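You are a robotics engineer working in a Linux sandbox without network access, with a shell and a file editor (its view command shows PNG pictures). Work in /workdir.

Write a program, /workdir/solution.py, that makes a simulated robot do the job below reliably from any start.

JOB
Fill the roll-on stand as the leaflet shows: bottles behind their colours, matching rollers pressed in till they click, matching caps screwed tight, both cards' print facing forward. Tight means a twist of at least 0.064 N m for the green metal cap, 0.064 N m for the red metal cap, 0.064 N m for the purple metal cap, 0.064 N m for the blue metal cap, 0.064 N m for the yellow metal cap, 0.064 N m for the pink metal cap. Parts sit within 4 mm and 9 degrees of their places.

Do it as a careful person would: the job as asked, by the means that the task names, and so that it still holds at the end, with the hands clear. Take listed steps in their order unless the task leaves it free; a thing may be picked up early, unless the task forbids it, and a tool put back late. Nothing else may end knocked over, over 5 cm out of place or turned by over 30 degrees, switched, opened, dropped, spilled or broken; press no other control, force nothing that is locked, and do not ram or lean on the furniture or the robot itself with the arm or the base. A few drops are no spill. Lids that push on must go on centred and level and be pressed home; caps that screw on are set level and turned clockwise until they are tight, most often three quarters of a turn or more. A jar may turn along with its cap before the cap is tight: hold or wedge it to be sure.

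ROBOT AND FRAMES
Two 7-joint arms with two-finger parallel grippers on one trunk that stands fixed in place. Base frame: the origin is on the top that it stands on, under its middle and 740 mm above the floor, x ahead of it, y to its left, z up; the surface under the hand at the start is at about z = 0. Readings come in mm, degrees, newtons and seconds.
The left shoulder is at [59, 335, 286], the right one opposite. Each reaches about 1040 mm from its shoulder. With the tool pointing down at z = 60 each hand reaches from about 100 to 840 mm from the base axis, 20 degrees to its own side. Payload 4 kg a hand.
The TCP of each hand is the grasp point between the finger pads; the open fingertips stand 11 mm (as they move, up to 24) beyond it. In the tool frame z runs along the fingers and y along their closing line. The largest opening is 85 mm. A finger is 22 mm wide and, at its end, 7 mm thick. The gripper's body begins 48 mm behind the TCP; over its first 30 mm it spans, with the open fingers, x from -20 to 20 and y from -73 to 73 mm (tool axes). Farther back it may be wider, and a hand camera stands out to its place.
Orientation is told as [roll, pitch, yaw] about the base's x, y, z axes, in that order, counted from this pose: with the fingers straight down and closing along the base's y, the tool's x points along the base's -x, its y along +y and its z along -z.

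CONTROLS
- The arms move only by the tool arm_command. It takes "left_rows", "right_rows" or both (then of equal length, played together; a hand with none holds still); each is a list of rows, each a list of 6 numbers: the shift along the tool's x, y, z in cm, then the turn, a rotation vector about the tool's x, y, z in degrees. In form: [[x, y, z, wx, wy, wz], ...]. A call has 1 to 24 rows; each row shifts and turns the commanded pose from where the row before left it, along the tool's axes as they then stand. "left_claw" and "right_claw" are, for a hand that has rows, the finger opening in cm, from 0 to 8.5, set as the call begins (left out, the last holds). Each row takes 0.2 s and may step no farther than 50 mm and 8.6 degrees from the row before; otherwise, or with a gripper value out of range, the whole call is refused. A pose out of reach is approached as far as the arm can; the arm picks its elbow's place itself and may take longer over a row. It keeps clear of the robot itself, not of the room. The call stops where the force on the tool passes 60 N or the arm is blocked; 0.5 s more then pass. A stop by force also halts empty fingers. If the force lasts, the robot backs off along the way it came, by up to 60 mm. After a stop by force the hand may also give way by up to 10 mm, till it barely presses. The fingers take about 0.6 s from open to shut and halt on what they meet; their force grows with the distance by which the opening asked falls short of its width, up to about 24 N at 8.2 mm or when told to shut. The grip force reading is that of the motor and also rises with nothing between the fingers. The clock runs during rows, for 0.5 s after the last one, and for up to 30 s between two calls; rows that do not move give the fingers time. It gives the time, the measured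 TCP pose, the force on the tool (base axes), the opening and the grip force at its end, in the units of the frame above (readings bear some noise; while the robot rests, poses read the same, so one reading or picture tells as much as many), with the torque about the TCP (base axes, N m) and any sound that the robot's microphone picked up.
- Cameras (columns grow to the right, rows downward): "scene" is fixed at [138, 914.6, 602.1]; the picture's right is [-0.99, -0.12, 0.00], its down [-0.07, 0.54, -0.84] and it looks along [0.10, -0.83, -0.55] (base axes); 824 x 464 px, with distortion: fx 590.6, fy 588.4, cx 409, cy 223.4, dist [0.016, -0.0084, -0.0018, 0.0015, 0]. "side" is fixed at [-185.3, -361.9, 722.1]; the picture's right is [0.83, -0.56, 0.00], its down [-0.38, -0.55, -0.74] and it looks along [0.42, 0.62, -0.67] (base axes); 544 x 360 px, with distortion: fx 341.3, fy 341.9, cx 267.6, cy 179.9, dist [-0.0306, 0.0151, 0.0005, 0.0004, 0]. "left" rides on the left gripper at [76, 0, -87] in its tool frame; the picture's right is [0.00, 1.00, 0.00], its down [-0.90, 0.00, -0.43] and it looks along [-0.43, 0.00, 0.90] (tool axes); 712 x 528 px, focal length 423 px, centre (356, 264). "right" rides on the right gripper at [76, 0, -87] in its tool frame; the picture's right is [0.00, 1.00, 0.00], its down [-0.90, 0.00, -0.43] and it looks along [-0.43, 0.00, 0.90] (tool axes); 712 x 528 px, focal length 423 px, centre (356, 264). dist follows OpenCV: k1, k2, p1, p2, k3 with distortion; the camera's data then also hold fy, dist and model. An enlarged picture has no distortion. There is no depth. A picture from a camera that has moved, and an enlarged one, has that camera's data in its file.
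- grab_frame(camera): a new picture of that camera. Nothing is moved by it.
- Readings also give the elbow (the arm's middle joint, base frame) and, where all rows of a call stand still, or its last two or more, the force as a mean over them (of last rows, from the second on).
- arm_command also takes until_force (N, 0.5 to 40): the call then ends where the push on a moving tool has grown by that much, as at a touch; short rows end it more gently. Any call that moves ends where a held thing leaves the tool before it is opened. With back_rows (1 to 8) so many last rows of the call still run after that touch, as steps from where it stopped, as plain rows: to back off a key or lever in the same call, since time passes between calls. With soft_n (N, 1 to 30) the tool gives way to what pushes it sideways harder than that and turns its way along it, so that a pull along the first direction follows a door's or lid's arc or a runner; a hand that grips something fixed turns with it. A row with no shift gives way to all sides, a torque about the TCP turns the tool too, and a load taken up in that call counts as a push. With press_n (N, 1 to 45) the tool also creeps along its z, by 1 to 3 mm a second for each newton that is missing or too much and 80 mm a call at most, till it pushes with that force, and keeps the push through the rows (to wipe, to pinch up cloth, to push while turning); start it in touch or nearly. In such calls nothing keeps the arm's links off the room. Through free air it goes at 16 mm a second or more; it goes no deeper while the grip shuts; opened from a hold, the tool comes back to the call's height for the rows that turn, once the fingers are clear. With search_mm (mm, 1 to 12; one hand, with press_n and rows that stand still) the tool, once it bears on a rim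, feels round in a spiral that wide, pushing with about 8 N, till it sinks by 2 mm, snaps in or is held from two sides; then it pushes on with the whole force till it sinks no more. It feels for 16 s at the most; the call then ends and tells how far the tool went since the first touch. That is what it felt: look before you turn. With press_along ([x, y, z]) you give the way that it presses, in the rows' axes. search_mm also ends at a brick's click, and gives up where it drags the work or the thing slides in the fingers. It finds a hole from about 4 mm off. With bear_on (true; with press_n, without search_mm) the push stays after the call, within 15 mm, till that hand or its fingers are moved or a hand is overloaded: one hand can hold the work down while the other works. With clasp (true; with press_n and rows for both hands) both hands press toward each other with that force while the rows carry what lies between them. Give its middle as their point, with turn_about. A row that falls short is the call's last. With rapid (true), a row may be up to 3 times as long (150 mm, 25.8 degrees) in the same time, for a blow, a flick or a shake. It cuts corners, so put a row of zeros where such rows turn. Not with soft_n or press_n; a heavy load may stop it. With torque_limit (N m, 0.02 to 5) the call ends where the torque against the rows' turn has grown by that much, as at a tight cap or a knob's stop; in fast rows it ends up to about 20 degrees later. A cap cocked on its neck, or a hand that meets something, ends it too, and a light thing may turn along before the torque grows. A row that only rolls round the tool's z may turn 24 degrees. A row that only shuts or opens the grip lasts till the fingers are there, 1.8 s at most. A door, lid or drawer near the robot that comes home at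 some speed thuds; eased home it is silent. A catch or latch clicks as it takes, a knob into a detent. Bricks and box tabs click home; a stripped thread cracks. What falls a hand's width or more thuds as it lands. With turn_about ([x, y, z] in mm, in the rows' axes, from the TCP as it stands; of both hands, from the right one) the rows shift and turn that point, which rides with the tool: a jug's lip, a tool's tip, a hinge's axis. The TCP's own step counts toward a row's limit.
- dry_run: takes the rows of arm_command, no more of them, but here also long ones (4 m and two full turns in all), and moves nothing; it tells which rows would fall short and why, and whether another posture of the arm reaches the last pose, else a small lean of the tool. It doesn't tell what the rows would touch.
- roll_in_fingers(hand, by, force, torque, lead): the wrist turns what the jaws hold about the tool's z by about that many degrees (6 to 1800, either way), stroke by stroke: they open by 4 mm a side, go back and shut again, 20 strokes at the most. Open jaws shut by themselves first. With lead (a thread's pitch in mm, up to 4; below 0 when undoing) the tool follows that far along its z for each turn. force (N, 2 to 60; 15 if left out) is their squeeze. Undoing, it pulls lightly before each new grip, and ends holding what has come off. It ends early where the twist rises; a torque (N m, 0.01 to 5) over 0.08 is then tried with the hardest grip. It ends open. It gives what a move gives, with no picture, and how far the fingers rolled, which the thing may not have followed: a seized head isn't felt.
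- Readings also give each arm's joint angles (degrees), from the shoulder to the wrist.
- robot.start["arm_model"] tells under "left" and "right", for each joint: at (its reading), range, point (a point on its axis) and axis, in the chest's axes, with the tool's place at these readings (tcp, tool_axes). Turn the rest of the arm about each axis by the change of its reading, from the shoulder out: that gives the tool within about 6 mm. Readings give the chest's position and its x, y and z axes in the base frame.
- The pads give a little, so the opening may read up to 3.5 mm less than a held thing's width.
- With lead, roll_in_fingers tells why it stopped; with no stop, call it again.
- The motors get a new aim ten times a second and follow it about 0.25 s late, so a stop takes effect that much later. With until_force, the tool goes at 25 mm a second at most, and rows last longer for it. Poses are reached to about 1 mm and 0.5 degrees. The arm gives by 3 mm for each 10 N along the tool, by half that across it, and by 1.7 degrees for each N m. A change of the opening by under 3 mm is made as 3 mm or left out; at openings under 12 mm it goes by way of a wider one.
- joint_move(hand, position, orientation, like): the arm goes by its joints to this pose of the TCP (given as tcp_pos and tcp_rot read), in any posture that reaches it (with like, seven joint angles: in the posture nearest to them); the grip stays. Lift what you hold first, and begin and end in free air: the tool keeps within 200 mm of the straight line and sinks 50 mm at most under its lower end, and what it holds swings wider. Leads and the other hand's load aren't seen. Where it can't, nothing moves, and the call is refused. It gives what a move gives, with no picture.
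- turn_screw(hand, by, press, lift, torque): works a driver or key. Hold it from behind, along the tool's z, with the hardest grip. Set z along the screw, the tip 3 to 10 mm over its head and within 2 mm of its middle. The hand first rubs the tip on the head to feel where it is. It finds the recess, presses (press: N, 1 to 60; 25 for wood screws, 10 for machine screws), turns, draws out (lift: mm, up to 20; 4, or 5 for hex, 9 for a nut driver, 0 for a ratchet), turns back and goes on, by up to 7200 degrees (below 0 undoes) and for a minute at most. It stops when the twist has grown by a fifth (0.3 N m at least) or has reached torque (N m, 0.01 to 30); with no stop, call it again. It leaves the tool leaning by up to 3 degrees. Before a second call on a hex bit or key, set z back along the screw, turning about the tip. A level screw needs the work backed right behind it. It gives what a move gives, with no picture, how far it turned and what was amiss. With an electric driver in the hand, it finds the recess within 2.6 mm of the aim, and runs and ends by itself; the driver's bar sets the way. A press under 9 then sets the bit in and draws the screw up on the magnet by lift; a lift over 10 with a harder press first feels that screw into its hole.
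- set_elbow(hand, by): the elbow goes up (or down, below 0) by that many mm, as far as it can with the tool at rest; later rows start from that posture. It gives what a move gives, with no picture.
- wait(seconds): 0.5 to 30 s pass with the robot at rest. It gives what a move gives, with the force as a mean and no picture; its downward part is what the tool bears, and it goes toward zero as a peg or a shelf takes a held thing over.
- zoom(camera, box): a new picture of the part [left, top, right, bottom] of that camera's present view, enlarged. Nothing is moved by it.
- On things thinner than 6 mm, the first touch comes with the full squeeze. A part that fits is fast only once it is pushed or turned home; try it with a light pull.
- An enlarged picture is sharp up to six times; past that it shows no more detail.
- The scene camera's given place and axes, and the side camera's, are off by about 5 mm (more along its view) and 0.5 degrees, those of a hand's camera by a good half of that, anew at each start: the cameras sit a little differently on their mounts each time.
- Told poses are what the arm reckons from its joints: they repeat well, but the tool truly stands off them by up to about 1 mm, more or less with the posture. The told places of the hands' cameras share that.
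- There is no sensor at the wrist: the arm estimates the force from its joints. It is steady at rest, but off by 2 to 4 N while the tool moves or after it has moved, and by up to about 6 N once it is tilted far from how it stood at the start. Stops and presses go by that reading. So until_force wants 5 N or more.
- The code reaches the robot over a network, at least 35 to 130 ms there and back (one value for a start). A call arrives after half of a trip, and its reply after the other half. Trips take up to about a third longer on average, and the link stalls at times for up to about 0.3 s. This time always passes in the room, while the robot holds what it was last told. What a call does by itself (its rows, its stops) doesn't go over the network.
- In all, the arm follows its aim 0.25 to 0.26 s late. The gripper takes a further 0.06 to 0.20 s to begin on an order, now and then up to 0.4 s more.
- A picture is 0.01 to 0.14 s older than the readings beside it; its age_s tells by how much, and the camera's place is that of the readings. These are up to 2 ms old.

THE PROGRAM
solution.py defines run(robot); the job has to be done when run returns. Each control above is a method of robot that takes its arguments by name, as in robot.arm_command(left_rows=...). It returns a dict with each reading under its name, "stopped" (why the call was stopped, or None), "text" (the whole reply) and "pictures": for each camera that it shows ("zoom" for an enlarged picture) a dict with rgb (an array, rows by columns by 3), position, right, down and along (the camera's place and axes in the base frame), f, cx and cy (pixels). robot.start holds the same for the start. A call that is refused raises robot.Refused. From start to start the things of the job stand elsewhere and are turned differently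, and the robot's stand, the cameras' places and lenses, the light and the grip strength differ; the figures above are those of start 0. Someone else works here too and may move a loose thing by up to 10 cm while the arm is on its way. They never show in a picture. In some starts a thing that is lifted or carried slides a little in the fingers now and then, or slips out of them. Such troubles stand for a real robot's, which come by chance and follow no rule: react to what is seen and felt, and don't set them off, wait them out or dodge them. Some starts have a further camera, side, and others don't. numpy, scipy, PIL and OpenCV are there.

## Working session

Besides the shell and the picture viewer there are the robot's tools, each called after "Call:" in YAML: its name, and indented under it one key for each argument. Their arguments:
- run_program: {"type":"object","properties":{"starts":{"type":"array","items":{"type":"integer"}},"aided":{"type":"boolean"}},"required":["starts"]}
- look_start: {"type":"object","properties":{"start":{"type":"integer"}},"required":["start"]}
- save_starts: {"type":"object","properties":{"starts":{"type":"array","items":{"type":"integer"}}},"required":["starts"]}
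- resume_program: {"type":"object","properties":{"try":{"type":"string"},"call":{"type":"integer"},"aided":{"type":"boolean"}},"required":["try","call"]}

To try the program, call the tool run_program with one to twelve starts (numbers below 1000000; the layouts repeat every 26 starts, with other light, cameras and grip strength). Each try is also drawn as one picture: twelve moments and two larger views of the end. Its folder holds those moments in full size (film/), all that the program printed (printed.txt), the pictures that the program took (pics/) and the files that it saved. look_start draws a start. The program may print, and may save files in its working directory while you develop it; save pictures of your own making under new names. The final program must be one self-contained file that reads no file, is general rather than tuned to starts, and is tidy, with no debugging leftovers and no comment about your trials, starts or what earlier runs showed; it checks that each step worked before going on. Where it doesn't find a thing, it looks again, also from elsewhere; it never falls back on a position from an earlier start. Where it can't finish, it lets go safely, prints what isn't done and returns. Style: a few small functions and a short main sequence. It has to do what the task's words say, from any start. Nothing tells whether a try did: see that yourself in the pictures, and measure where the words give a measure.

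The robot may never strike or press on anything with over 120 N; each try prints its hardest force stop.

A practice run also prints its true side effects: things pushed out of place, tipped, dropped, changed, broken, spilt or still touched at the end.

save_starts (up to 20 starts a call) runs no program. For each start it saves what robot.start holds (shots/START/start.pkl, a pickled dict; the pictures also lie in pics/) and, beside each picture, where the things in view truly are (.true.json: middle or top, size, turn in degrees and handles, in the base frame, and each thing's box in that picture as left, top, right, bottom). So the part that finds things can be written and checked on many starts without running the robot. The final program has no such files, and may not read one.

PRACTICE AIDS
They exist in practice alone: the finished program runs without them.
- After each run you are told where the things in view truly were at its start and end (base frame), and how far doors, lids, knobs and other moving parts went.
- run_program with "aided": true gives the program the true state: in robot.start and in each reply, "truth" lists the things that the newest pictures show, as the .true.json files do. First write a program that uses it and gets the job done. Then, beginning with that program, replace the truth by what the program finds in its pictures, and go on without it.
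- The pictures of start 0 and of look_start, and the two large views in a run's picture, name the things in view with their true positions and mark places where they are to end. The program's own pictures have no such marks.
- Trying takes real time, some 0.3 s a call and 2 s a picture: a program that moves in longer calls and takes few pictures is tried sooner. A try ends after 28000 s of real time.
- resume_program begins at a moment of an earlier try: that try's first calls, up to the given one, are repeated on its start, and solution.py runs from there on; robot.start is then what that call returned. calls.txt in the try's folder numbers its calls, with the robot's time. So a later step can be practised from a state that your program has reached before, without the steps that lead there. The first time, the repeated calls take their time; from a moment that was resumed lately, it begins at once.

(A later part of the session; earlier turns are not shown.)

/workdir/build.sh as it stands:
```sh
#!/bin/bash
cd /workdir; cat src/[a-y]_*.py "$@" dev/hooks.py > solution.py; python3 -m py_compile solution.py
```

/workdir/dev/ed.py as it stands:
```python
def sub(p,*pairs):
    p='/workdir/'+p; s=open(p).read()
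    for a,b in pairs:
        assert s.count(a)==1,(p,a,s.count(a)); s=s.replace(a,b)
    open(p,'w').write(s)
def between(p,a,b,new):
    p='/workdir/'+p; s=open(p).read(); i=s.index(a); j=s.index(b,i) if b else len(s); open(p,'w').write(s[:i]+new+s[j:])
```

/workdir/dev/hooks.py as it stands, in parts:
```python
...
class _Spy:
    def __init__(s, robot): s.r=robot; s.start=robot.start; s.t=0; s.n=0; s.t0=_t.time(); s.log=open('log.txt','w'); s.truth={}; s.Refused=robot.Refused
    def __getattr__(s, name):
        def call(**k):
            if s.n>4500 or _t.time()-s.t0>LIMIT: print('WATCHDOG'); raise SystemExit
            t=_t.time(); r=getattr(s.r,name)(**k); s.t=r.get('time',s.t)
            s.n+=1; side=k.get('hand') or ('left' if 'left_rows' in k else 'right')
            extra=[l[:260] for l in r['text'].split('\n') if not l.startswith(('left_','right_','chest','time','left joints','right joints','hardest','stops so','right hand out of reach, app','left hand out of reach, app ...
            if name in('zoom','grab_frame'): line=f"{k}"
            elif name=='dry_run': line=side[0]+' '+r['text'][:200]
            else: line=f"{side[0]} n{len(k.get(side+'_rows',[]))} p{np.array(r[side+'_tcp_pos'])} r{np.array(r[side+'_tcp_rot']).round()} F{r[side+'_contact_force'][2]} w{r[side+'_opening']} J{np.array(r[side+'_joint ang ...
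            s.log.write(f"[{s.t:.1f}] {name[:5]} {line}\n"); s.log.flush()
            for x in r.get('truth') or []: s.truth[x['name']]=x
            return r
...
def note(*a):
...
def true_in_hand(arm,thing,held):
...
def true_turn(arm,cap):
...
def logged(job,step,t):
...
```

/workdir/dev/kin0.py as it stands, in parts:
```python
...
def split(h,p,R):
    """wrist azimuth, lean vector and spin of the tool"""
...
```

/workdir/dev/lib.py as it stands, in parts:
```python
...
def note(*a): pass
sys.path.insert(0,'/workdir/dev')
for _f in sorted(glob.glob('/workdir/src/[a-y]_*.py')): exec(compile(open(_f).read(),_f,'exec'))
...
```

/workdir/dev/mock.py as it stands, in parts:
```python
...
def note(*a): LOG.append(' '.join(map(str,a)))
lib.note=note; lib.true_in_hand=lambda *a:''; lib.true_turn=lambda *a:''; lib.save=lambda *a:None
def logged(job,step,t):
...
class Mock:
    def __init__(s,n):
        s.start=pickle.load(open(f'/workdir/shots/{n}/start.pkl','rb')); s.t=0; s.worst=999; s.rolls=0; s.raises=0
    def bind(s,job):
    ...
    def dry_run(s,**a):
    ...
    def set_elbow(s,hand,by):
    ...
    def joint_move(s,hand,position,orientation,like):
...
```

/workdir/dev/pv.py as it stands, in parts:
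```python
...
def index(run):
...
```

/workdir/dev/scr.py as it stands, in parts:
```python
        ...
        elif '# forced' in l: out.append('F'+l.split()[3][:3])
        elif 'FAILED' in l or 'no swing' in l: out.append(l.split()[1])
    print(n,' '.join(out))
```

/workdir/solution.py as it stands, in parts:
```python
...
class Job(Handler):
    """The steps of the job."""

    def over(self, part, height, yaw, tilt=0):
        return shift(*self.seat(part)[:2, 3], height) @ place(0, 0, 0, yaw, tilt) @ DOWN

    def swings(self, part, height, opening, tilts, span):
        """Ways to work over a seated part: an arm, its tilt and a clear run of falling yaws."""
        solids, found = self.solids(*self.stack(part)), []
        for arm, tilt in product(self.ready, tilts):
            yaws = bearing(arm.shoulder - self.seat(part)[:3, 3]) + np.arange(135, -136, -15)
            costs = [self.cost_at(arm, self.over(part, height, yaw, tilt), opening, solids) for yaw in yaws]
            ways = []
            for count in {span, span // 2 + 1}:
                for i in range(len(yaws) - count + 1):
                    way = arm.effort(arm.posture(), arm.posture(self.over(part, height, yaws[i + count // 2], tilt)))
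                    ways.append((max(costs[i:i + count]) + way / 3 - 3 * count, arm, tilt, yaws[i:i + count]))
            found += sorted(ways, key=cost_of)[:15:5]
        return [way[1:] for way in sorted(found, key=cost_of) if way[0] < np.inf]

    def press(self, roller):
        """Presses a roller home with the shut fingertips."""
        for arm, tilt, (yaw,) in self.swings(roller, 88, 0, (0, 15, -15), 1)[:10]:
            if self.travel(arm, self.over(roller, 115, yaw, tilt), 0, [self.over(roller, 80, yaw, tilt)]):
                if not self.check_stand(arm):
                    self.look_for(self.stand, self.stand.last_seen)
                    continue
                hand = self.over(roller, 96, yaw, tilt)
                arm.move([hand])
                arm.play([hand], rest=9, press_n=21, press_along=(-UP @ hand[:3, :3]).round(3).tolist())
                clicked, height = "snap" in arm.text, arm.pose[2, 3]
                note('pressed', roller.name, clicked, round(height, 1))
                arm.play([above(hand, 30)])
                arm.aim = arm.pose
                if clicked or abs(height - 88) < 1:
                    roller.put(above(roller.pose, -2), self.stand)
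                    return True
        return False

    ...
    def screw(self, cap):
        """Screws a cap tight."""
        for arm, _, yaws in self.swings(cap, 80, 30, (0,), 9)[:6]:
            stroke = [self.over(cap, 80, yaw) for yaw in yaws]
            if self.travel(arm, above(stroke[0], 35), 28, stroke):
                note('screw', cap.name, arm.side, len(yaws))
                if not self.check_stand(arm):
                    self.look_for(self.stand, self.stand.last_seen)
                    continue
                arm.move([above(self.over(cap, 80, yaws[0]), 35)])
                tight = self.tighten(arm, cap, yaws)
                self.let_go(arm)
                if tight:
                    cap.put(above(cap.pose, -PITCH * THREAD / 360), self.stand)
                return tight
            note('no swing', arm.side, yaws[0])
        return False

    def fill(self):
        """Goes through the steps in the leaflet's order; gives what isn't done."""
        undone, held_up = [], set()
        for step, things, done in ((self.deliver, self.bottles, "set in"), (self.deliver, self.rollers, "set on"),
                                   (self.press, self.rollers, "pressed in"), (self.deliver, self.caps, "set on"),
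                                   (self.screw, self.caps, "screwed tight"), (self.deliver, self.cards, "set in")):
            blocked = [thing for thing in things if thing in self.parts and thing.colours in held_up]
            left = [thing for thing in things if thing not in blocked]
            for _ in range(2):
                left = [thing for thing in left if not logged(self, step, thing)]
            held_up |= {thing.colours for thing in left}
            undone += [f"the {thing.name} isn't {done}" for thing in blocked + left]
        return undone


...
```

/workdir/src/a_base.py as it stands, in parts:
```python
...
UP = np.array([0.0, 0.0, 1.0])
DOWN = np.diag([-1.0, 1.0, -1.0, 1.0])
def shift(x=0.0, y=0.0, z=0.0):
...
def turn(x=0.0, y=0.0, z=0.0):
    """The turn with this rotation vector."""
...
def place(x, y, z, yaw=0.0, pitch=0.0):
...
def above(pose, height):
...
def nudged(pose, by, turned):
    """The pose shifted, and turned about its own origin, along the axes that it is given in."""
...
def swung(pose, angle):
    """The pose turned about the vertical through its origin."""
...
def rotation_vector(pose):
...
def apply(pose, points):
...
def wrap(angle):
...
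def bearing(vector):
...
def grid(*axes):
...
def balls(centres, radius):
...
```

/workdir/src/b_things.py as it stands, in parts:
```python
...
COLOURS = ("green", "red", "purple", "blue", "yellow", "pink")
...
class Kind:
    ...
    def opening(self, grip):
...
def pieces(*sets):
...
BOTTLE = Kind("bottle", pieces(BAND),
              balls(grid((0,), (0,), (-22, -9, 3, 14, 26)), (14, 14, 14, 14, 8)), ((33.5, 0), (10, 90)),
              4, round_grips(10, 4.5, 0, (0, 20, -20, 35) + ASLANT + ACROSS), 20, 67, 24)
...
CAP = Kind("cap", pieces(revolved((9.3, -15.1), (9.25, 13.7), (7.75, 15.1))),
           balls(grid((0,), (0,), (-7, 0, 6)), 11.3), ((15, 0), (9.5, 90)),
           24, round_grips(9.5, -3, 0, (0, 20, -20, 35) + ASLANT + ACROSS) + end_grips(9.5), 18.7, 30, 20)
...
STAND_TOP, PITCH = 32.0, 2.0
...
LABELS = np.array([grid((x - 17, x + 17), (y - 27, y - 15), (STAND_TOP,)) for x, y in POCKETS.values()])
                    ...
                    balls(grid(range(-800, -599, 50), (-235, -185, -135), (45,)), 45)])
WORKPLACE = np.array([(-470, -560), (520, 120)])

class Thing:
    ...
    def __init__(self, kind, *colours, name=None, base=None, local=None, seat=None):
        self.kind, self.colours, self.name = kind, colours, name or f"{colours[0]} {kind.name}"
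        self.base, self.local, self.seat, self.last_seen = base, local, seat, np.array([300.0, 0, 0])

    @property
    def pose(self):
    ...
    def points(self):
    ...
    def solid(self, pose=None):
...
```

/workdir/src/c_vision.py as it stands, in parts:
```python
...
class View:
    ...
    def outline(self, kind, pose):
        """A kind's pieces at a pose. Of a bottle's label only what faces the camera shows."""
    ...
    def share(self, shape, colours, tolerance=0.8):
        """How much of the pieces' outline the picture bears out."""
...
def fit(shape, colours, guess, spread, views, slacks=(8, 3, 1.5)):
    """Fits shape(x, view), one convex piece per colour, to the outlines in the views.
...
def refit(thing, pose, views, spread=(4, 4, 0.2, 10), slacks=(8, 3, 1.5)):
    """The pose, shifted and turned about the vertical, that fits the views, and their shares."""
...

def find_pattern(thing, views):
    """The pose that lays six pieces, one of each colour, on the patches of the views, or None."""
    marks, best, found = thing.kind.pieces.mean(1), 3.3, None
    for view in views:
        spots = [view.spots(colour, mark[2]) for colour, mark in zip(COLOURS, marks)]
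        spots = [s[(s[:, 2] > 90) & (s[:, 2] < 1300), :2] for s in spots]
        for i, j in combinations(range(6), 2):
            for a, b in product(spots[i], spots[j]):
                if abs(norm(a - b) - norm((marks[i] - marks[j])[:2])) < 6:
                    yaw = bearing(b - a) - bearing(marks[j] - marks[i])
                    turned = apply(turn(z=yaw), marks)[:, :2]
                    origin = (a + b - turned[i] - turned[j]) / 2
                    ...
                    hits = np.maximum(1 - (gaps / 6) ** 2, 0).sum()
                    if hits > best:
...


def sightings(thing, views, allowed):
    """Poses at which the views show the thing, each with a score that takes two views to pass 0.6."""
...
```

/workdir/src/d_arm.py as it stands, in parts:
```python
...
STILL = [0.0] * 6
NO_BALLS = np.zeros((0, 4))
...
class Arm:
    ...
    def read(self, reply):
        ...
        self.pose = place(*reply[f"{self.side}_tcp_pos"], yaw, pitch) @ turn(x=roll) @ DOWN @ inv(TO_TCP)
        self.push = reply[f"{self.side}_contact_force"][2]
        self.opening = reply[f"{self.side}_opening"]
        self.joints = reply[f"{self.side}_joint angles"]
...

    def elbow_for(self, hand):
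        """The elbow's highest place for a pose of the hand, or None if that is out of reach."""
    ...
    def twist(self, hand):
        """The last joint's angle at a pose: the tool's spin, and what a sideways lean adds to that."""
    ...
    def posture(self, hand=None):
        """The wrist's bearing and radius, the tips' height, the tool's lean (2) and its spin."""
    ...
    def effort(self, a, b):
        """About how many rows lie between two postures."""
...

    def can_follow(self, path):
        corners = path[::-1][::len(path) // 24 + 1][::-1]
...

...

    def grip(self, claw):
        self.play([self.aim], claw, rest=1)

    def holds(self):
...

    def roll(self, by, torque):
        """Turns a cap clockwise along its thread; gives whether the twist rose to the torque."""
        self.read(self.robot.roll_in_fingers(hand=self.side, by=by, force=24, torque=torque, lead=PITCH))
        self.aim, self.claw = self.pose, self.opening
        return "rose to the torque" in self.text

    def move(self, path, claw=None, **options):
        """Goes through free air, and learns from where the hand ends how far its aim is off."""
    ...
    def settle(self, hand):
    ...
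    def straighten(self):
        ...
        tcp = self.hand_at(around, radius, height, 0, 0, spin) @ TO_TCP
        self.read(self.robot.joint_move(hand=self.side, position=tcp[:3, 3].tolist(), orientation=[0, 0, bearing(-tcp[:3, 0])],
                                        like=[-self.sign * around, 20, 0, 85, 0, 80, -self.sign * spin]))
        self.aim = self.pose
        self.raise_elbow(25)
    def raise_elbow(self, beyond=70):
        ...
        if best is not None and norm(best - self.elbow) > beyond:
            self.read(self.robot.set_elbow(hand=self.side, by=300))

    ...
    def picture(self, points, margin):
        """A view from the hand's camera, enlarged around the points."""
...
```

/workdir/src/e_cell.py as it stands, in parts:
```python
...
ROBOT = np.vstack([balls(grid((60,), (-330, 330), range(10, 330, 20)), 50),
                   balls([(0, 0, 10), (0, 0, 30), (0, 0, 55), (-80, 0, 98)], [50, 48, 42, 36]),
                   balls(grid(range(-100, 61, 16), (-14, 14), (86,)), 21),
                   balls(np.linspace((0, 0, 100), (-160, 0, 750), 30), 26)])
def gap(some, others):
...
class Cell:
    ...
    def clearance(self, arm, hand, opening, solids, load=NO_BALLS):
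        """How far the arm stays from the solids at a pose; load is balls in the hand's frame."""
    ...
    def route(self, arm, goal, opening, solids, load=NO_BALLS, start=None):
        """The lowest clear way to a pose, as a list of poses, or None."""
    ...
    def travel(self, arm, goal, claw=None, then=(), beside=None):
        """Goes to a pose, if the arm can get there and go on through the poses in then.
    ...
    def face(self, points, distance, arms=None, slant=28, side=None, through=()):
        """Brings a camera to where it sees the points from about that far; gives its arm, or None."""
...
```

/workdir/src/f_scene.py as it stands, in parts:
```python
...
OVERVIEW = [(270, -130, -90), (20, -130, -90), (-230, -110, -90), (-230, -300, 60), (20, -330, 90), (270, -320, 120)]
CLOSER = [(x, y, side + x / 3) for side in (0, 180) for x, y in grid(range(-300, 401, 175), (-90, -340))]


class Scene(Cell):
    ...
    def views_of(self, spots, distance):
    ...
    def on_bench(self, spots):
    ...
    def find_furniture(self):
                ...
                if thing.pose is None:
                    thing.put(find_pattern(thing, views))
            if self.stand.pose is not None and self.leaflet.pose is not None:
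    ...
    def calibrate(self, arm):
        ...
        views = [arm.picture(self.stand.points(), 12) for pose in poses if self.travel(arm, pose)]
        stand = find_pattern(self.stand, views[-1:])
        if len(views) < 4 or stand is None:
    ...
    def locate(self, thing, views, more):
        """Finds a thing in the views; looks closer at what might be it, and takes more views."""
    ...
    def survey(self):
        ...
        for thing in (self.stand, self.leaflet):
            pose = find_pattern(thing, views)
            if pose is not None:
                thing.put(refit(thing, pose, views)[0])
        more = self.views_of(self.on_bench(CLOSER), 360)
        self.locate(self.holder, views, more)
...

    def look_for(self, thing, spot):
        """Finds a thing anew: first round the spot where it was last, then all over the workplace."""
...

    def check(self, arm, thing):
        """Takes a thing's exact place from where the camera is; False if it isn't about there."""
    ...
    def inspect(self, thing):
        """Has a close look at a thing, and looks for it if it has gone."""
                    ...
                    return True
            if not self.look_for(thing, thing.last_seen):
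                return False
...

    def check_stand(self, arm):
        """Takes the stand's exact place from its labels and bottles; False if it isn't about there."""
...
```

```bash
cd /workdir; cp -r src dev/src_030; grep -m3 -A0 "roll_" runs/030_start8/log.txt | cut -c1-330; grep "roll_" runs/030_start8/log.txt | sed -n '6,8p' | cut -c1-420; tail -22 dev/mock.py; for s in 8 11 12 13 14 15 17 18 19 20 21 22; do echo -n "$s: "; grep -E "failed|WATCH|real|Not done" runs/030_start$s/printed.txt | tr '\n' ';' | cut -c1-230; echo; done
```

```text
[1034.7] roll_ r n0 p[258.3 244.1 106.5] r[  -0.    0. -109.] F1.1 w28.8 J[71. 50.  0. 66. -0. 64.  1.] {'hand': 'right', 'by': np.float64(120.0), 'force': 24, 'torque': 0.075, 'lead': 2.0} ['fingers rolled: 120.0', 'strokes: 2']
--
[1048.2] roll_ r n0 p[257.7 244.4 105.4] r[   0.    0. -109.] F1.2 w28.3 J[74. 50.  5. 66. -5. 64.  3.] {'hand': 'right', 'by': np.float64(120.0), 'force': 24, 'torque': 0.075, 'lead': 2.0} ['fingers rolled: 120.0', 'strokes: 2']
--
[1061.1] roll_ r n0 p[256.8 244.2 105.1] r[  -0.    0. -109.] F0.1 w28.8 J[71. 50.  1. 66. -1. 64.  1.] {'hand': 'right', 'by': np.float64(120.0), 'force': 24, 'torque': 0.075, 'lead': 2.0} ['fingers rolled: 120.0', 'strokes: 2']
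[1105.0] roll_ r n0 p[256.7 244.6 103.4] r[  0.  -0. -79.] F-0.3 w28.8 J[69. 51. -5. 65.  4. 64. 27.] {'hand': 'right', 'by': np.float64(90.0), 'force': 24, 'torque': 0.075, 'lead': 2.0} ['fingers rolled: 90.0', 'strokes: 2']
[1124.0] roll_ r n0 p[257.  244.7 103.6] r[  0.   0. -18.] F-0.2 w28.3 J[70. 51. -2. 65.  1. 64. 90.] {'hand': 'right', 'by': 50, 'force': 24, 'torque': 0.075, 'lead': 2.0} ['fingers rolled: 28.0', 'strokes: 2', 'stopped: the twist at the wrist rose to the torque asked for']
[1140.8] roll_ r n0 p[258.5 244.9 103.3] r[0. 0. 2.] F1.8 w28.8 J[ 64.  52. -15.  65.  13.  64. 103.] {'hand': 'right', 'by': 50, 'force': 24, 'torque': 0.075, 'lead': 2.0} ['fingers rolled: 2.0', 'strokes: 2', 'stopped: the twist at the wrist rose to the torque asked for']
        h=T['header card']; job.holder.put(place(*h['centre'][:2],0,h['yaw'])@shift(0,-17,0))
        for t in job.parts:
            x=T.get(t.name.replace('bottle','roll-on bottle').replace('roller','roller insert').replace('cap','metal cap'))
            if x: t.put(place(*x['centre'][:2],t.kind.rests[-1][0],x['yaw']-90,90) if x['tilt']>45 else place(*x['centre'][:2],t.kind.rests[0][0],x['yaw']))
        for t in job.parts:
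            while t.pose is None:
                p=apply(job.leaflet.pose,(rng.uniform(-250,350),rng.uniform(-380,-40),10))
                if gap(balls([p],0),job.solids())>28: h,pitch=t.kind.rests[rng.integers(len(t.kind.rests))]; t.put(place(*p[:2],h,rng.uniform(0,360),pitch))
    job.mind_neighbours(); job.check=lambda *a:True; job.check_stand=lambda *a:True; job.in_hand=lambda a,t,h:h
    job.lower=lambda arm,hand,d:(arm.move([hand]),0)[1]
    for a in job.arms: a.picture=lambda *a:None; a.straighten()
    job.look_for=lambda *a:False
    lib.refit=lambda t,p,*a:(p,np.ones(1))
    return R,job
if __name__=='__main__':
    import io,contextlib
    for n in map(int,sys.argv[1:]):
        LOG.clear(); t=time.time(); lib.refit=refit; R,job=setup(n); b=io.StringIO()
        with contextlib.redirect_stdout(b): print('bad',job.fill())
        c=lambda w:sum(l.startswith(w) for l in LOG)
        print(n,b.getvalue().strip(),'t',round(R.t),'worst',round(R.worst),'plans',c('plan'),'noway',c('no way'),'dry',c('dry'),'limit',c('LIMIT'),'raises',R.raises,'cpu',round(time.time()-t),flush=True)
        open(f'/tmp/mock{n}.log','w').write('\n'.join(LOG))
8: real 2760 cpu 87;

11: failed deliver blue roller 822;failed deliver blue roller 1111;WATCHDOG;real 3301 cpu 175;

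12: real 2763 cpu 86;

13: real 2962 cpu 96;

14: failed deliver blue roller 832;failed deliver blue roller 1228;WATCHDOG;real 3302 cpu 127;

15: failed deliver price card 1790;failed deliver price card 1902;Not done: the price card isn't set in;real 3027 cpu 145;

17: failed deliver yellow bottle 313;failed deliver green roller 630;failed deliver green roller 1038;failed screw red cap 1248;failed screw pink cap 1626;failed screw red cap 1626;failed screw pink cap 1626;Not done: the green roller

18: failed screw green cap 1162;real 3163 cpu 132;

19: failed deliver yellow roller 643;failed deliver yellow roller 775;Not done: the yellow roller isn't set on;Not done: the yellow roller isn't pressed in;Not done: the yellow cap isn't set on;Not done: the yellow cap isn't screwed t

20: failed deliver blue roller 1173;WATCHDOG;real 3313 cpu 144;

21: failed deliver pink bottle 592;failed deliver pink bottle 661;failed screw blue cap 1519;failed screw yellow cap 1519;failed screw blue cap 1519;failed screw yellow cap 1519;Not done: the pink bottle isn't set in;Not done: the pin

22: real 2765 cpu 89;
```

```bash
cd /workdir; for d in runs/026_start4 runs/027_start0 runs/027_start6 runs/028_start0 runs/029_start0 runs/030_start8; do echo -n "$d "; grep real $d/printed.txt | tr '\n' ' '; tail -1 $d/log.txt | cut -c1-10 | tr '\n' ' '; echo "calls $(grep -c '^\[' $d/log.txt) zoom $(grep -c zoom $d/log.txt) arm $(grep -c arm_c $d/log.txt) dry $(grep -c dry_r $d/log.txt)"; done; python3 dev/ev.py 030 21 | cut -c1-200 | grep -n -A22 "pink bottle" | head -50
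```

```text
runs/026_start4 real 139 cpu 12 [141.6] zo calls 115 zoom 26 arm 43 dry 35
runs/027_start0 real 1400 cpu 76 [1150.4] z calls 993 zoom 201 arm 644 dry 125
runs/027_start6 real 1586 cpu 172 [1314.0] z calls 1100 zoom 223 arm 694 dry 149
runs/028_start0 [854.4] ar calls 198 zoom 36 arm 125 dry 2
runs/029_start0 real 126 cpu 2 [698.3] ar calls 47 zoom 11 arm 24 dry 2
runs/030_start8 real 2760 cpu 87 [1838.7] z calls 1197 zoom 201 arm 740 dry 117
5:592 c454 pink bottle: FAILED deliver 
6:661 c502 pink bottle: FAILED deliver 
7-708 c551 green roller: in hand  [0. 0. 0.] 0.0 0.0 (T([ 0.4, 1. , -0.5]), 0)
8-725 c597 red roller: check  [ 107.8 -524.5 5.8] [0. 0. 0.] [0. 0. 0.] 0.0
9-729 c597 red roller: check  [ 107.8 -524.5 5.8] [0. 0. 0.] [0. 0. 0.] 0.0
10-905 c739 yellow roller: lowered to 5.3 aim 2.5
11-952 c739 yellow roller: seated  [0.2 0.9 2.1] [2.9]
12-1012 c846 green cap: in hand  [-0.9 2.2 -0. ] 0.96 0.83 (T([0.3, 0.2, 0.6]), 1)
13-1519 c1153 blue cap: FAILED screw 
14-1519 c1153 yellow cap: FAILED screw 
15-1519 c1153 blue cap: FAILED screw 
16-1519 c1153 yellow cap: FAILED screw 
```

```bash
cd /workdir; cat > /tmp/e1.py <<'E'
import sys; sys.path.insert(0,'dev')
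from ed import *
# ---- arm: one place for calls
between('src/d_arm.py','    def can_follow(self, path):','    def grip(self, claw):','''    def call(self, control, **arguments):
        """Makes a call that moves the arm; False if it is refused or stopped."""
        try:
            reply = control(**arguments)
        except self.robot.Refused:
            return False
        self.read(reply)
        return not reply["stopped"] and "out of reach" not in self.text

    def can_follow(self, path):
        corners = path[::-1][::len(path) // 24 + 1][::-1]
        try:
            return "fall short" not in self.robot.dry_run(**{f"{self.side}_rows": self.rows(corners, 4000, 180)})["text"]
        except self.robot.Refused:
            return False

    def play(self, path, claw=None, rest=0, **options):
        """Goes through the poses; False if the arm was stopped on the way."""
        rows = self.rows(path) + [STILL] * rest
        if claw is not None:
            self.claw, options[f"{self.side}_claw"] = claw, claw / 10
        done = all(self.call(self.robot.arm_command, **{f"{self.side}_rows": rows[i:i + 24]}, **options)
                   for i in range(0, len(rows), 24))
        self.aim = path[-1] if done else self.pose
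        return done

''')
between('src/d_arm.py','    def roll(self, by, torque):','    def move(self','''    def roll(self, by, torque):
        """Turns a cap clockwise along its thread; gives how far, and whether the twist rose to the torque."""
        self.call(self.robot.roll_in_fingers, hand=self.side, by=by, force=24, torque=torque, lead=PITCH)
        self.aim, self.claw = self.pose, self.opening
        return float(self.text.split("fingers rolled:")[1].split()[0]), "rose to the torque" in self.text

''')
sub('src/d_arm.py',
('''        self.read(self.robot.joint_move(hand=self.side, position=tcp[:3, 3].tolist(), orientation=[0, 0, bearing(-tcp[:3, 0])],
                                        like=[-self.sign * around, 20, 0, 85, 0, 80, -self.sign * spin]))
''','''        self.call(self.robot.joint_move, hand=self.side, position=tcp[:3, 3].tolist(), orientation=[0, 0, bearing(-tcp[:3, 0])],
                  like=[-self.sign * around, 20, 0, 85, 0, 80, -self.sign * spin])
'''),
('self.read(self.robot.set_elbow(hand=self.side, by=300))','self.call(self.robot.set_elbow, hand=self.side, by=300)'),
('''        self.push = reply[f"{self.side}_contact_force"][2]
''',''))
sub('src/b_things.py',('(520, 120)])','(520, 215)])'))

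# ---- vision
between('src/c_vision.py','def find_pattern(thing, views):','def sightings(','''def find_pattern(marks, views):
    """The pose that lays six marks, one of each colour, on the patches of a view, and that view; or None."""
    best, found = 3.3, None
    for view in views:
        spots = [view.spots(colour, mark[2]) for colour, mark in zip(COLOURS, marks)]
        spots = [s[(s[:, 2] > 90) & (s[:, 2] < 1300), :2] for s in spots]
        for i, j in combinations(range(6), 2):
            for a, b in product(spots[i], spots[j]):
                if abs(norm(a - b) - norm((marks[i] - marks[j])[:2])) < 6:
                    yaw = bearing(b - a) - bearing(marks[j] - marks[i])
                    turned = apply(turn(z=yaw), marks)[:, :2]
                    origin = (a + b - turned[i] - turned[j]) / 2
                    gaps = np.array([norm(s - m - origin, axis=1).min(initial=99) for s, m in zip(spots, turned)])
                    hits = np.maximum(1 - (gaps / 6) ** 2, 0).sum()
                    if hits > best:
                        best, found = hits, (place(*origin, 0, yaw), [view])
    return found


def find_by_colours(thing, views):
    """The pose of a thing that bears a piece of each colour, or None."""
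    found = find_pattern(thing.kind.pieces.mean(1), views)
    return found and refit(thing, *found)[0]


''')
sub('src/f_scene.py',
('thing.put(find_pattern(thing, views))','thing.put(find_by_colours(thing, views))'),
('stand = find_pattern(self.stand, views[-1:])','stand = find_by_colours(self.stand, views[-1:])'),
('pose = find_pattern(thing, views)','pose = find_by_colours(thing, views)'),
('''grid(range(-300, 401, 175), (-90, -340))]''','''grid(range(-300, 401, 175), (-90, -340))]
BACK = [(340, 120, -100), (-320, 120, -80)]'''),
('more = self.views_of(self.on_bench(CLOSER), 360)','more = self.views_of(self.on_bench(CLOSER + BACK), 360)'))
between('src/f_scene.py','    def look_for(self, thing, spot):','    def check(self, arm, thing):','''    def look_for(self, thing):
        """Finds a thing anew: first round the spot where it was last, then all over the workplace."""
        thing.put(None)
        self.floor, side = 110 if thing is self.stand else 75, bearing(-self.leaflet.pose[:3, 1])
        more = chain(self.views_of([(*thing.last_seen[:2], side + a) for a in (40, -60, 160)], 330),
                     self.views_of(self.on_bench(OVERVIEW + BACK + CLOSER), 400))
        found = any(map(self.find_stand, more)) if thing is self.stand else self.locate(thing, list(islice(more, 2)), more)
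        self.floor = 0
        return found

''')
sub('src/f_scene.py',('if not self.look_for(thing, thing.last_seen):','if not self.look_for(thing):'))
s=open('src/f_scene.py').read(); i=s.index('    def check_stand(self, arm):')
open('src/f_scene.py','w').write(s[:i]+'''    def fit_stand(self, view, pose, doubt):
        """Takes the stand's exact place from its labels and bottles; False if it isn't about at the pose."""
        bottles = [bottle for bottle in self.bottles if bottle.base is self.stand]
        colours = COLOURS + tuple(bottle.colours[0] for bottle in bottles)

        def shape(x, view):
            stand = nudged(pose, x[:3], turn(z=x[3]))
            return pieces(*apply(stand, LABELS), *(view.outline(BOTTLE, stand @ b.local)[0] for b in bottles))

        x, _ = fit(shape, colours, np.zeros(4), (doubt, doubt, 0.12, doubt), [view], (3.3 * doubt, 2, 1))
        shares = sorted(view.share(piece[None], [colour]) for piece, colour in zip(shape(x, view), colours))
        note('stand', x, round(np.mean(shares[-3:]), 2))
        if found := np.mean(shares[-3:]) > 0.35:
            self.stand.put(nudged(pose, x[:3] * (1, 1, 0), turn(z=x[3])))
        return found

    def find_stand(self, view):
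        """Finds the stand in a view by the pattern of its labels, or of its labels and caps."""
        labels = LABELS.mean(1)
        tops = np.array([cap.local[:3, 3] if cap.base else label for cap, label in zip(self.caps, labels)])
        guesses = (find_pattern(marks, [view]) for marks in (labels, tops))
        return any(self.fit_stand(view, guess[0], 3) for guess in guesses if guess)

    def check_stand(self, arm):
        """Makes sure of the stand's place from where the camera is."""
        view = arm.picture(self.stand.points(), 16)
        return self.fit_stand(view, self.stand.pose, 1.5) or self.fit_stand(view, self.stand.pose, 4)

    def in_seat(self, arm, thing):
        """Whether a thing shows where it was put, from where the camera is or else from elsewhere."""
        others = (self.face(thing.points(), 240, slant=slant, through=self.stack(thing)) for slant in (30, 15))
        for arm in filter(None, chain([arm], others)):
            pose, (share,) = refit(thing, thing.pose, [arm.picture(thing.points(), 14)], (1, 1, 1, 5))
            note('seated', thing.name, (pose - thing.pose)[:3, 3], round(share, 2))
            if share > 0.2:
                return True
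        return False

    def stack(self, thing):
        """The thing and the parts of its colour in the stand."""
        return [thing] + [part for part in self.parts if part.base is self.stand and part.colours == thing.colours]

''')
E
python3 /tmp/e1.py; cat > src/g_job.py <<'E'
# ---------------------------------------------------------------- picking and placing

HOVER = 45.0
# Where a part is tried round its seat: along the pads, where the jaws don't centre it, and across them.
HOPS = [(0, 0), (1.2, 0), (-1.2, 0), (0, 0.9), (0, -0.9), (2.6, 0), (-2.6, 0), (0, 0), (1.2, 1.2), (-1.2, -1.2),
        (1.2, -1.2), (-1.2, 1.2), (4, 0), (-4, 0), (5.4, 0), (-5.4, 0)]


class Handler(Scene):
    """Takes things up and sets them down."""

    def cost_at(self, arm, hand, opening, solids):
        """How awkward it is to come straight down to a pose and work there; infinite if it can't be."""
        if arm.elbow_for(hand) is None:
            return np.inf
        _, radius, _, *lean, spin = arm.posture(hand)
        spin = max(abs(spin), abs(arm.twist(hand)))
        room = self.clearance(arm, hand, opening, solids) if spin < 163 else 0
        room = room > 1.5 and min(room, *(self.clearance(arm, above(hand, h), opening, solids) for h in (20, HOVER)))
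        return 60 / room + max(spin - 120, 0) / 2 + max(radius - 620, 0) / 5 + norm(lean) / 6 if room > 1.5 else np.inf

    def stances(self, arm, thing, grip, poses, spare):
        """The ways to hold the thing by a grip at one of the poses: cost, hand pose and that pose."""
        on_top = len(poses) == 1 and poses[0][2, 3] > 70 and thing in self.parts
        solids = self.solids(*self.stack(thing)) if on_top else self.solids(thing)
        grips = np.array([turn(z=360 * i / thing.kind.turns) @ grip for i in range(thing.kind.turns)])
        found = [(self.cost_at(arm, hand, thing.kind.opening(grip) + spare, solids), hand, pose)
                 for pose in poses for hand in pose @ grips if abs(hand[2, 1]) < 0.2 and hand[2, 2] < -0.5]
        return [stance for stance in found if stance[0] < np.inf]

    def plans(self, thing, goals, spare):
        """Ways to take the thing and bring it to one of the goals, the best first."""
        plans = []
        for arm, grip in product(self.ready, thing.kind.grips):
            picks = self.stances(arm, thing, grip, [thing.pose], spare)
            puts = self.stances(arm, thing, grip, goals, 9) if picks else []
            picks, puts = ([(cost, hand, arm.posture(hand)) for cost, hand, _ in found] for found in (picks, puts))
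            now = arm.posture()
            ways = [(a + b + (arm.effort(now, first) + arm.effort(first, second)) / 3, arm, pick, put)
                    for (a, pick, first), (b, put, second) in product(picks, puts)]
            plans += sorted(ways, key=cost_of)[:40:13]
        return sorted(plans, key=cost_of)

    def free_places(self, thing, tried=()):
        """Poses for the thing on the open table, near the stand and away from the spots tried."""
        spots, solids = apply(self.leaflet.pose, grid(range(-420, 481, 40), range(-480, -40, 40), (10,))), self.solids(thing)
        spots = [s for s in spots if gap(balls([s], 0), solids) > 42 and gap(balls([s], 0), ROBOT) > 110
                 and all(norm((s - t)[:2]) > 50 for t in tried)]
        spots.sort(key=lambda spot: norm(spot - thing.last_seen) + norm(spot - self.stand.last_seen))
        return [place(x, y, height, yaw, pitch) for height, pitch in thing.kind.rests for x, y, _ in spots[:72:2 if pitch else 4]
                for yaw in range(0, 360 if pitch else 360 // thing.kind.turns, 45)]

    def handy_places(self, thing, poses):
        """Those of the poses from which the thing is easily brought to its seat, some for each arm."""
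        places = []
        for arm, (_, some) in product(self.ready, [(up, list(some)) for up, some in groupby(poses, lambda pose: pose[2, 2] > 0.5)]):
            options = []
            for grip in thing.kind.grips:
                puts = self.stances(arm, thing, grip, [self.seat(thing)], 9)
                picks = self.stances(arm, thing, grip, some, 14) if puts else []
                options += [(cost + min(map(cost_of, puts)), pose) for cost, _, pose in picks]
            places += list({id(pose): pose for _, pose in sorted(options, key=cost_of)}.values())[:2 + len(some) // 20]
        return places

    def goals(self, thing, tried):
        """Where to bring the thing: to its seat, else to a handy place, else to any free one."""
        yield [self.seat(thing)]
        free = self.free_places(thing, tried)
        yield self.handy_places(thing, free)
        yield free[::3]

    def seat(self, thing):
        return self.stand.pose @ thing.seat

    def approach(self, thing, goals):
        """Brings a hand over the thing, such that it can go on to one of the goals; gives the arm and its grip."""
        for spare in (14, 8):
            for cost, arm, pick, put in self.plans(thing, goals, spare)[:20]:
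                grip, hover = inv(thing.pose) @ pick, above(pick, HOVER)
                width = thing.kind.opening(grip)
                onward = self.route(arm, above(put, HOVER), width, self.solids(thing), thing.solid(inv(grip)), hover)
                if onward and self.travel(arm, hover, width + spare, [pick, hover] + onward + [put]):
                    note('plan', thing.name, arm.side, round(cost), width, spare, arm.posture(pick), arm.posture(put))
                    return arm, grip
                note('no way', thing.name, arm.side, round(cost), bool(onward), arm.posture(pick), arm.posture(put))
        return None

    def take(self, thing, arm, grip, sure):
        """Grips the thing from where the hand hovers and lifts it; gives its pose in the hand, or None.

        Unless its place is sure, the thing has to show there once more.
        """
        planned, wide, arm.width = thing.pose, arm.claw, thing.kind.opening(grip)
        if not (self.check(arm, thing.base or thing) or sure) or norm(rotation_vector(inv(planned) @ thing.pose)) > 25:
            return None
        pick = thing.pose @ grip
        if self.cost_at(arm, pick, wide - 3, self.solids(thing)) == np.inf:
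            return None
        if arm.move([above(pick, HOVER), above(pick, 12)], until_force=10) and arm.move([pick], until_force=10):
            arm.settle(pick)
            error = inv(arm.pose) @ pick
            arm.grip(0)
            note('took', thing.name, error[:3, 3], rotation_vector(error), arm.opening)
            if arm.holds():
                held = shift(error[0, 3], 0, error[2, 3]) @ turn(y=rotation_vector(error)[1]) @ inv(grip)
                thing.put(None)
                arm.load = thing.solid(held)
                arm.move([above(pick, HOVER)])
                return held
            arm.grip(wide)
        arm.move([above(pick, HOVER)])
        return None

    def in_hand(self, arm, thing, held):
        """The pose in the hand of a part that hangs upright, taken anew if it has slid down in the fingers."""
        meant = arm.pose @ held
        pose, (share,) = refit(thing, meant, [arm.picture(apply(meant, thing.kind.pieces), 14)], (0.3, 0.3, 3, 1))
        slid = meant[2, 3] - pose[2, 3]
        note('in hand', thing.name, (pose - meant)[:3, 3], round(share, 2), true_in_hand(arm, thing, held))
        return held @ shift(z=-slid) if share > 0.4 and slid > 1.5 else held

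    def bring(self, arm, thing, held, goals):
        """Carries the thing high over one of the goals; gives that and the turn that it has there."""
        now = arm.posture()
        options = [(cost + arm.effort(now, arm.posture(hand)) / 3, hand, goal)
                   for cost, hand, goal in self.stances(arm, thing, inv(held), goals, 7)]
        for (_, hand, goal), high in product(sorted(options, key=cost_of)[:8], (True, False)):
            height = 100 if high and thing.kind.depth > 20 else thing.kind.depth + 18
            if arm.holds() and self.travel(arm, above(hand, height), then=[hand]):
                return goal, inv(goal) @ hand @ held
        return None, None

    def lower(self, arm, hand, depth):
        """Feels its way down the last stretch to a pose; gives how far above it the hand is held up."""
        arm.move([above(hand, depth + 4)], until_force=10)
        arm.settle(above(hand, depth + 4))
        free = arm.pose[2, 3] - arm.aim[2, 3]
        for height in np.r_[depth - 0.5:depth - 5:-2, depth - 7.5:0:-3.5, -0.5:-9:-2]:
            if height < arm.aim[2, 3] - hand[2, 3] - 0.9:
                if not arm.play([above(hand, height)]) or arm.pose[2, 3] - arm.aim[2, 3] - free > 1.7:
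                    break
        note('lowered to', round(arm.pose[2, 3] - hand[2, 3], 1), 'aim', round(arm.aim[2, 3] - hand[2, 3], 1))
        return arm.pose[2, 3] - hand[2, 3]

    def let_go(self, arm):
        arm.load = NO_BALLS
        arm.play([above(arm.aim, arm.pose[2, 3] - arm.aim[2, 3])], arm.width + 9, rest=2)
        arm.move([above(arm.aim, HOVER)])

    def line_up(self, arm, thing, held):
        """Brings the thing just over its seat, wherever the stand now is; gives the hand's pose for the seat."""
        for _ in range(3):
            goal, turned = self.bring(arm, thing, held, [self.seat(thing)])
            if goal is None:
                break
            if self.check_stand(arm):
                arm.move([above(self.seat(thing) @ turned @ inv(held), thing.kind.depth + 14)], until_force=10)
                held = self.in_hand(arm, thing, held) if thing in self.parts else held
                self.check_stand(arm)
                return self.seat(thing) @ turned @ inv(held) if arm.holds() else None
            if not self.look_for(self.stand):
                break
        return None

    def insert(self, arm, thing, hand):
        """Sets the thing into its seat, feeling round for the opening if need be."""
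        along, depth = np.cross(hand[:3, 1], UP), thing.kind.depth
        home = 10 if depth > 20 else 3
        for x, y in HOPS:
            height = self.lower(arm, shift(*x * along + y * hand[:3, 1]) @ hand, depth)
            if not arm.holds():
                return False
            if height < home:
                thing.put(self.seat(thing), self.stand)
                self.let_go(arm)
                return True
            home = max(home, height - depth + 1.5)
            arm.move([above(arm.aim, max(height, depth) + 4 + hand[2, 3] - arm.aim[2, 3])])
        return False

    def set_down(self, arm, thing, held, *choices):
        """Puts what the hand holds at a pose from the first choice that serves, or takes note that it is lost."""
        thing.last_seen, depth = arm.pose[:3, 3], thing.kind.depth if thing in self.cards else 3
        for goals in choices:
            goal, turned = self.bring(arm, thing, held, [above(pose, 3) for pose in goals])
            if goal is not None:
                self.lower(arm, above(goal, -3) @ turned @ inv(held), depth)
                thing.put(above(goal, -3), self.holder if thing in self.cards else None)
                break
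        note('set down', thing.name, thing.pose is not None or 'LOST', arm.opening, arm.pose[:3, 3])
        self.let_go(arm)

    def deliver(self, thing):
        """Brings a thing to its seat, by way of a better place on the table if need be."""
        tried, before = [], np.full(3, np.inf)
        for _ in range(8):
            if not self.inspect(thing.base or thing) or thing.pose is None:
                return False
            home, sure, before = thing.pose, norm(thing.pose[:3, 3] - before) < 3, thing.pose[:3, 3]
            for detour, goals in enumerate(self.goals(thing, tried[1:])):
                if plan := self.approach(thing, goals):
                    break
            else:
                return False
            tried += [before] * bool(detour)
            arm, held = plan[0], self.take(thing, *plan, sure)
            if held is None:
                continue
            before, hand = np.full(3, np.inf), None if detour else self.line_up(arm, thing, held)
            if hand is None or not self.insert(arm, thing, hand):
                self.set_down(arm, thing, held, goals if detour else [home], self.free_places(thing))
            elif thing in self.cards or self.in_seat(arm, thing):
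                return True
            else:
                thing.put(None)
        return False


E
sed -n '/def put/,/last_seen = pose/p' src/b_things.py
```

```text
    def put(self, pose, base=None):
        self.base, self.local = base, pose if base is None else inv(base.pose) @ pose
        if pose is not None:
            self.last_seen = pose[:3, 3]
```

```bash
cd /workdir; cat > /tmp/e2.py <<'E'
import sys; sys.path.insert(0,'dev')
from ed import *
sub('src/g_job.py',('''                break
        note('set down',''','''                break
        if thing.pose is None and arm.holds():
            arm.move([above(arm.pose, -arm.pose[2, 3])], until_force=6)
        note('set down','''),
('''            if not self.inspect(thing.base or thing) or thing.pose is None:
''','''            if (thing in self.cards and thing.base is None) or not self.inspect(thing.base or thing):
'''))
sub('src/b_things.py',('''self.last_seen = base, local, seat, np.array([300.0, 0, 0])
''','''self.last_seen = base, local, seat, np.array([300.0, 0, 0])
        self.turned = 0.0  # how far a cap has been screwed on
'''))
E
python3 /tmp/e2.py; cat > src/h_steps.py <<'E'
# ---------------------------------------------------------------- pressing and screwing

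THREAD, TWIST = 720.0, 0.075  # how far a cap turns to its seat, and the twist (N m) that counts as tight


class Job(Handler):
    """The steps of the job."""

    def over(self, part, height, yaw, tilt):
        return shift(*self.seat(part)[:2, 3], height) @ place(0, 0, 0, yaw, tilt) @ DOWN

    def swings(self, part, height, opening, tilts, spans):
        """Ways to work over a seated part: an arm, its tilt and a clear run of falling yaws."""
        solids, found = self.solids(*self.stack(part)), []
        for arm, tilt in product(self.ready, tilts):
            yaws = bearing(arm.shoulder - self.seat(part)[:3, 3]) + np.arange(135, -136, -15)
            costs = [self.cost_at(arm, self.over(part, height, yaw, tilt), opening, solids) for yaw in yaws]
            ways = []
            for count in spans:
                for i in range(len(yaws) - count + 1):
                    way = arm.effort(arm.posture(), arm.posture(self.over(part, height, yaws[i + count // 2], tilt)))
                    ways.append((max(costs[i:i + count]) + way / 3 - 3 * count + abs(tilt), arm, tilt, yaws[i:i + count]))
            found += sorted(ways, key=cost_of)[:15:5]
        return [way[1:] for way in sorted(found, key=cost_of) if way[0] < np.inf]

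    def stand_under(self, arm):
        """Whether the stand is where the hand has come to; if not, it is looked for."""
        found = self.check_stand(arm)
        if not found:
            self.look_for(self.stand)
        return found

    def press(self, roller):
        """Presses a roller home with the shut fingertips."""
        for arm, tilt, (yaw,) in self.swings(roller, 88, 0, (0, 15, -15, -28), (1,))[:10]:
            if self.travel(arm, self.over(roller, 115, yaw, tilt), 0, [self.over(roller, 80, yaw, tilt)]):
                if not self.stand_under(arm):
                    return False
                hand = self.over(roller, 96, yaw, tilt)
                arm.move([hand])
                arm.play([hand], rest=9, press_n=21, press_along=(-UP @ hand[:3, :3]).round(3).tolist())
                clicked, height = "snap" in arm.text, arm.pose[2, 3]
                note('pressed', roller.name, clicked, round(height, 1), tilt)
                arm.play([above(hand, 30)])
                arm.aim = arm.pose
                if clicked or abs(height - 88) < 1:
                    roller.put(above(roller.pose, -2), self.stand)
                    return True
        return False

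    def wind_back(self, arm, cap, yaw, tilt):
        """Turns the open fingers round a cap to where a stroke begins."""
        height, now = 83 - PITCH * min(cap.turned, THREAD) / 360, yaw + wrap(bearing(-arm.aim[:3, 0]) - yaw + 90) - 90
        done = arm.move([self.over(cap, height, a, tilt) for a in np.linspace(now, yaw, 2 + int(abs(yaw - now) / 20))], 28)
        arm.raise_elbow(60)
        if not 0 < cap.turned < THREAD - 150:
            self.check_stand(arm)
        arm.settle(self.over(cap, height, yaw, tilt))
        return done

    def twist(self, arm, angle, step, push, torque):
        """Grips a cap and turns it clockwise about the vertical; gives how far, and whether the twist rose."""
        arm.grip(0)
        begin = above(arm.aim, -push)
        if not arm.holds() or not arm.play([begin]):
            return 0, False
        note('before', moment(arm))
        free = arm.play([above(swung(begin, -a), -PITCH * a / 360) for a in np.arange(angle, 0, -step)[::-1]], torque_limit=torque)
        angle = wrap(bearing(begin[:3, 0]) - bearing(arm.pose[:3, 0]))
        note('after', moment(arm), round(angle), not free, (arm.pose - begin)[:3, 3])
        arm.play([above(swung(begin, -angle), push)], 28, rest=2)
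        return angle, not free

    def tighten(self, arm, cap, yaws, tilt):
        """Turns a cap, stroke by stroke, until the twist rises at its seat, and then once more under a push."""
        arm.width = CAP.width
        for _ in range(30):
            if cap.turned > 1.7 * THREAD or not self.wind_back(arm, cap, yaws[0], tilt):
                break
            angle = min(yaws[0] - yaws[-1], THREAD - 25 - cap.turned)
            angle, felt = self.twist(arm, angle, 20, 0, 0.3) if angle > 10 else self.twist(arm, 50, 3, PUSH, LAST)
            cap.turned += angle
            note('rolled', round(cap.turned), felt, true_turn(arm, cap) if cap.turned > 650 else '')
            if cap.turned > THREAD - 10:
                return True
        return False

    def screw(self, cap):
        """Screws a cap tight."""
        for arm, tilt, yaws in self.swings(cap, 80, 30, TILTS, (10, 7, 5))[:8]:
            stroke = [self.over(cap, 80, yaw, tilt) for yaw in yaws]
            if self.travel(arm, above(stroke[0], 35), 28, stroke):
                note('screw', cap.name, arm.side, len(yaws), tilt)
                if not self.stand_under(arm):
                    return False
                arm.move([self.over(cap, 115, yaws[0], tilt)])
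                tight = self.tighten(arm, cap, yaws, tilt)
                self.let_go(arm)
                if tight:
                    cap.put(above(cap.pose, -PITCH * THREAD / 360), self.stand)
                return tight
            note('no swing', arm.side, yaws[0])
        return False

    def fill(self):
        """Goes through the steps in the leaflet's order; gives what isn't done."""
        undone, held_up = [], set()
        for step, things, done in ((self.deliver, self.bottles, "set in"), (self.deliver, self.rollers, "set on"),
                                   (self.press, self.rollers, "pressed in"), (self.deliver, self.caps, "set on"),
                                   (self.screw, self.caps, "screwed tight"), (self.deliver, self.cards, "set in")):
            blocked = [thing for thing in things if thing in self.parts and thing.colours in held_up]
            left = [thing for thing in things if thing not in blocked]
            for _ in range(3):
                left = [thing for thing in left if self.stand.pose is None or not logged(self, step, thing)]
            held_up |= {thing.colours for thing in left}
            undone += [f"the {thing.name} isn't {done}" for thing in blocked + left]
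        return undone


E
cat >> dev/hooks.py <<'E'
TILTS=globals().get('TILTS',(0,-18,-27)); PUSH=globals().get('PUSH',5); LAST=globals().get('LAST',0.1)
def moment(arm): return SPY.last and ('M',[round(float(x),3) for x in SPY.last[arm.side+'_moment']],'F',SPY.last[arm.side+'_contact_force'])
E
python3 - <<'E'
import sys; sys.path.insert(0,'/workdir/dev')
from ed import *
sub('/workdir/dev/hooks.py',("s.n+=1; side","s.last=r if 'left_moment' in r else getattr(s,'last',None); s.n+=1; side"),("s.truth={};","s.truth={}; s.last=None;"))
sub('/workdir/dev/mock.py',("lib.save=lambda *a:None","lib.save=lambda *a:None; lib.moment=lambda *a:''; lib.TILTS=(0,-18,-27); lib.PUSH=5; lib.LAST=.1"),
("s.start=pickle","s.Refused=KeyError; s.start=pickle"),
("job.look_for=lambda *a:False","job.look_for=lambda *a:False; job.in_seat=lambda *a:True"))
E
./build.sh; cd dev; export OMP_NUM_THREADS=1; cat lib.py | head -12; (timeout 500 python3 mock.py 17 10 > /tmp/m1.txt 2>&1 & timeout 500 python3 mock.py 21 9 > /tmp/m2.txt 2>&1; wait); cat /tmp/m1.txt /tmp/m2.txt | cut -c1-300; grep -h "^screw\|no swing" /tmp/mock{17,21,10,9}.log
```

```text
import json,glob,sys,os
def note(*a): pass
sys.path.insert(0,'/workdir/dev')
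for _f in sorted(glob.glob('/workdir/src/[a-y]_*.py')): exec(compile(open(_f).read(),_f,'exec'))
from truth import truth
np.set_printoptions(precision=1, suppress=True, linewidth=200)
def pic(f):
    j=json.load(open(f[:-4]+'.json')); p=dict(j)
    for k in('position','right','down','along'): p[k]=np.array(j[k],float)
    p['rgb']=cv2.imread(f)[:,:,::-1].copy(); return p
def view(f,cam=None):
    p=pic(f); v=View(cam or Camera('x',p),p); v.rgb=p['rgb']; v.name=f; return v
Traceback (most recent call last):
  File "/workdir/dev/mock.py", line 95, in <module>
    with contextlib.redirect_stdout(b): print('bad',job.fill())
                                                    ~~~~~~~~^^
  File "/workdir/src/h_steps.py", line 114, in fill
    left = [thing for thing in left if self.stand.pose is None or not logged(self, step, thing)]
                                                                      ~~~~~~^^^^^^^^^^^^^^^^^^^
  File "/workdir/dev/mock.py", line 8, in logged
    note('=====',step.__name__,t.name); return step(t)
                                               ~~~~^^^
  File "/workdir/src/h_steps.py", line 90, in screw
    for arm, tilt, yaws in self.swings(cap, 80, 30, TILTS, (10, 7, 5))[:8]:
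                                                    ^^^^^
NameError: name 'TILTS' is not defined
Traceback (most recent call last):
  File "/workdir/dev/mock.py", line 95, in <module>
    with contextlib.redirect_stdout(b): print('bad',job.fill())
                                                    ~~~~~~~~^^
  File "/workdir/src/h_steps.py", line 114, in fill
    left = [thing for thing in left if self.stand.pose is None or not logged(self, step, thing)]
                                                                      ~~~~~~^^^^^^^^^^^^^^^^^^^
  File "/workdir/dev/mock.py", line 8, in logged
    note('=====',step.__name__,t.name); return step(t)
                                               ~~~~^^^
  File "/workdir/src/h_steps.py", line 90, in screw
    for arm, tilt, yaws in self.swings(cap, 80, 30, TILTS, (10, 7, 5))[:8]:
                                                    ^^^^^
NameError: name 'TILTS' is not defined
screw green cap left 9
screw red cap right 9
screw purple cap right 9
screw blue cap left 9
screw pink cap right 9
screw green cap right 9
screw red cap right 9
screw purple cap right 9
screw blue cap right 9
screw yellow cap right 9
screw pink cap right 9Traceback (most recent call last):
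  File "<stdin>", line 3, in <module>
  File "/workdir/dev/ed.py", line 2, in sub
    p='/workdir/'+p; s=open(p).read()
                       ~~~~^^^
FileNotFoundError: [Errno 2] No such file or directory: '/workdir//workdir/dev/hooks.py'
grep: /tmp/mock17.log: No such file or directory
grep: /tmp/mock21.log: No such file or directory
```

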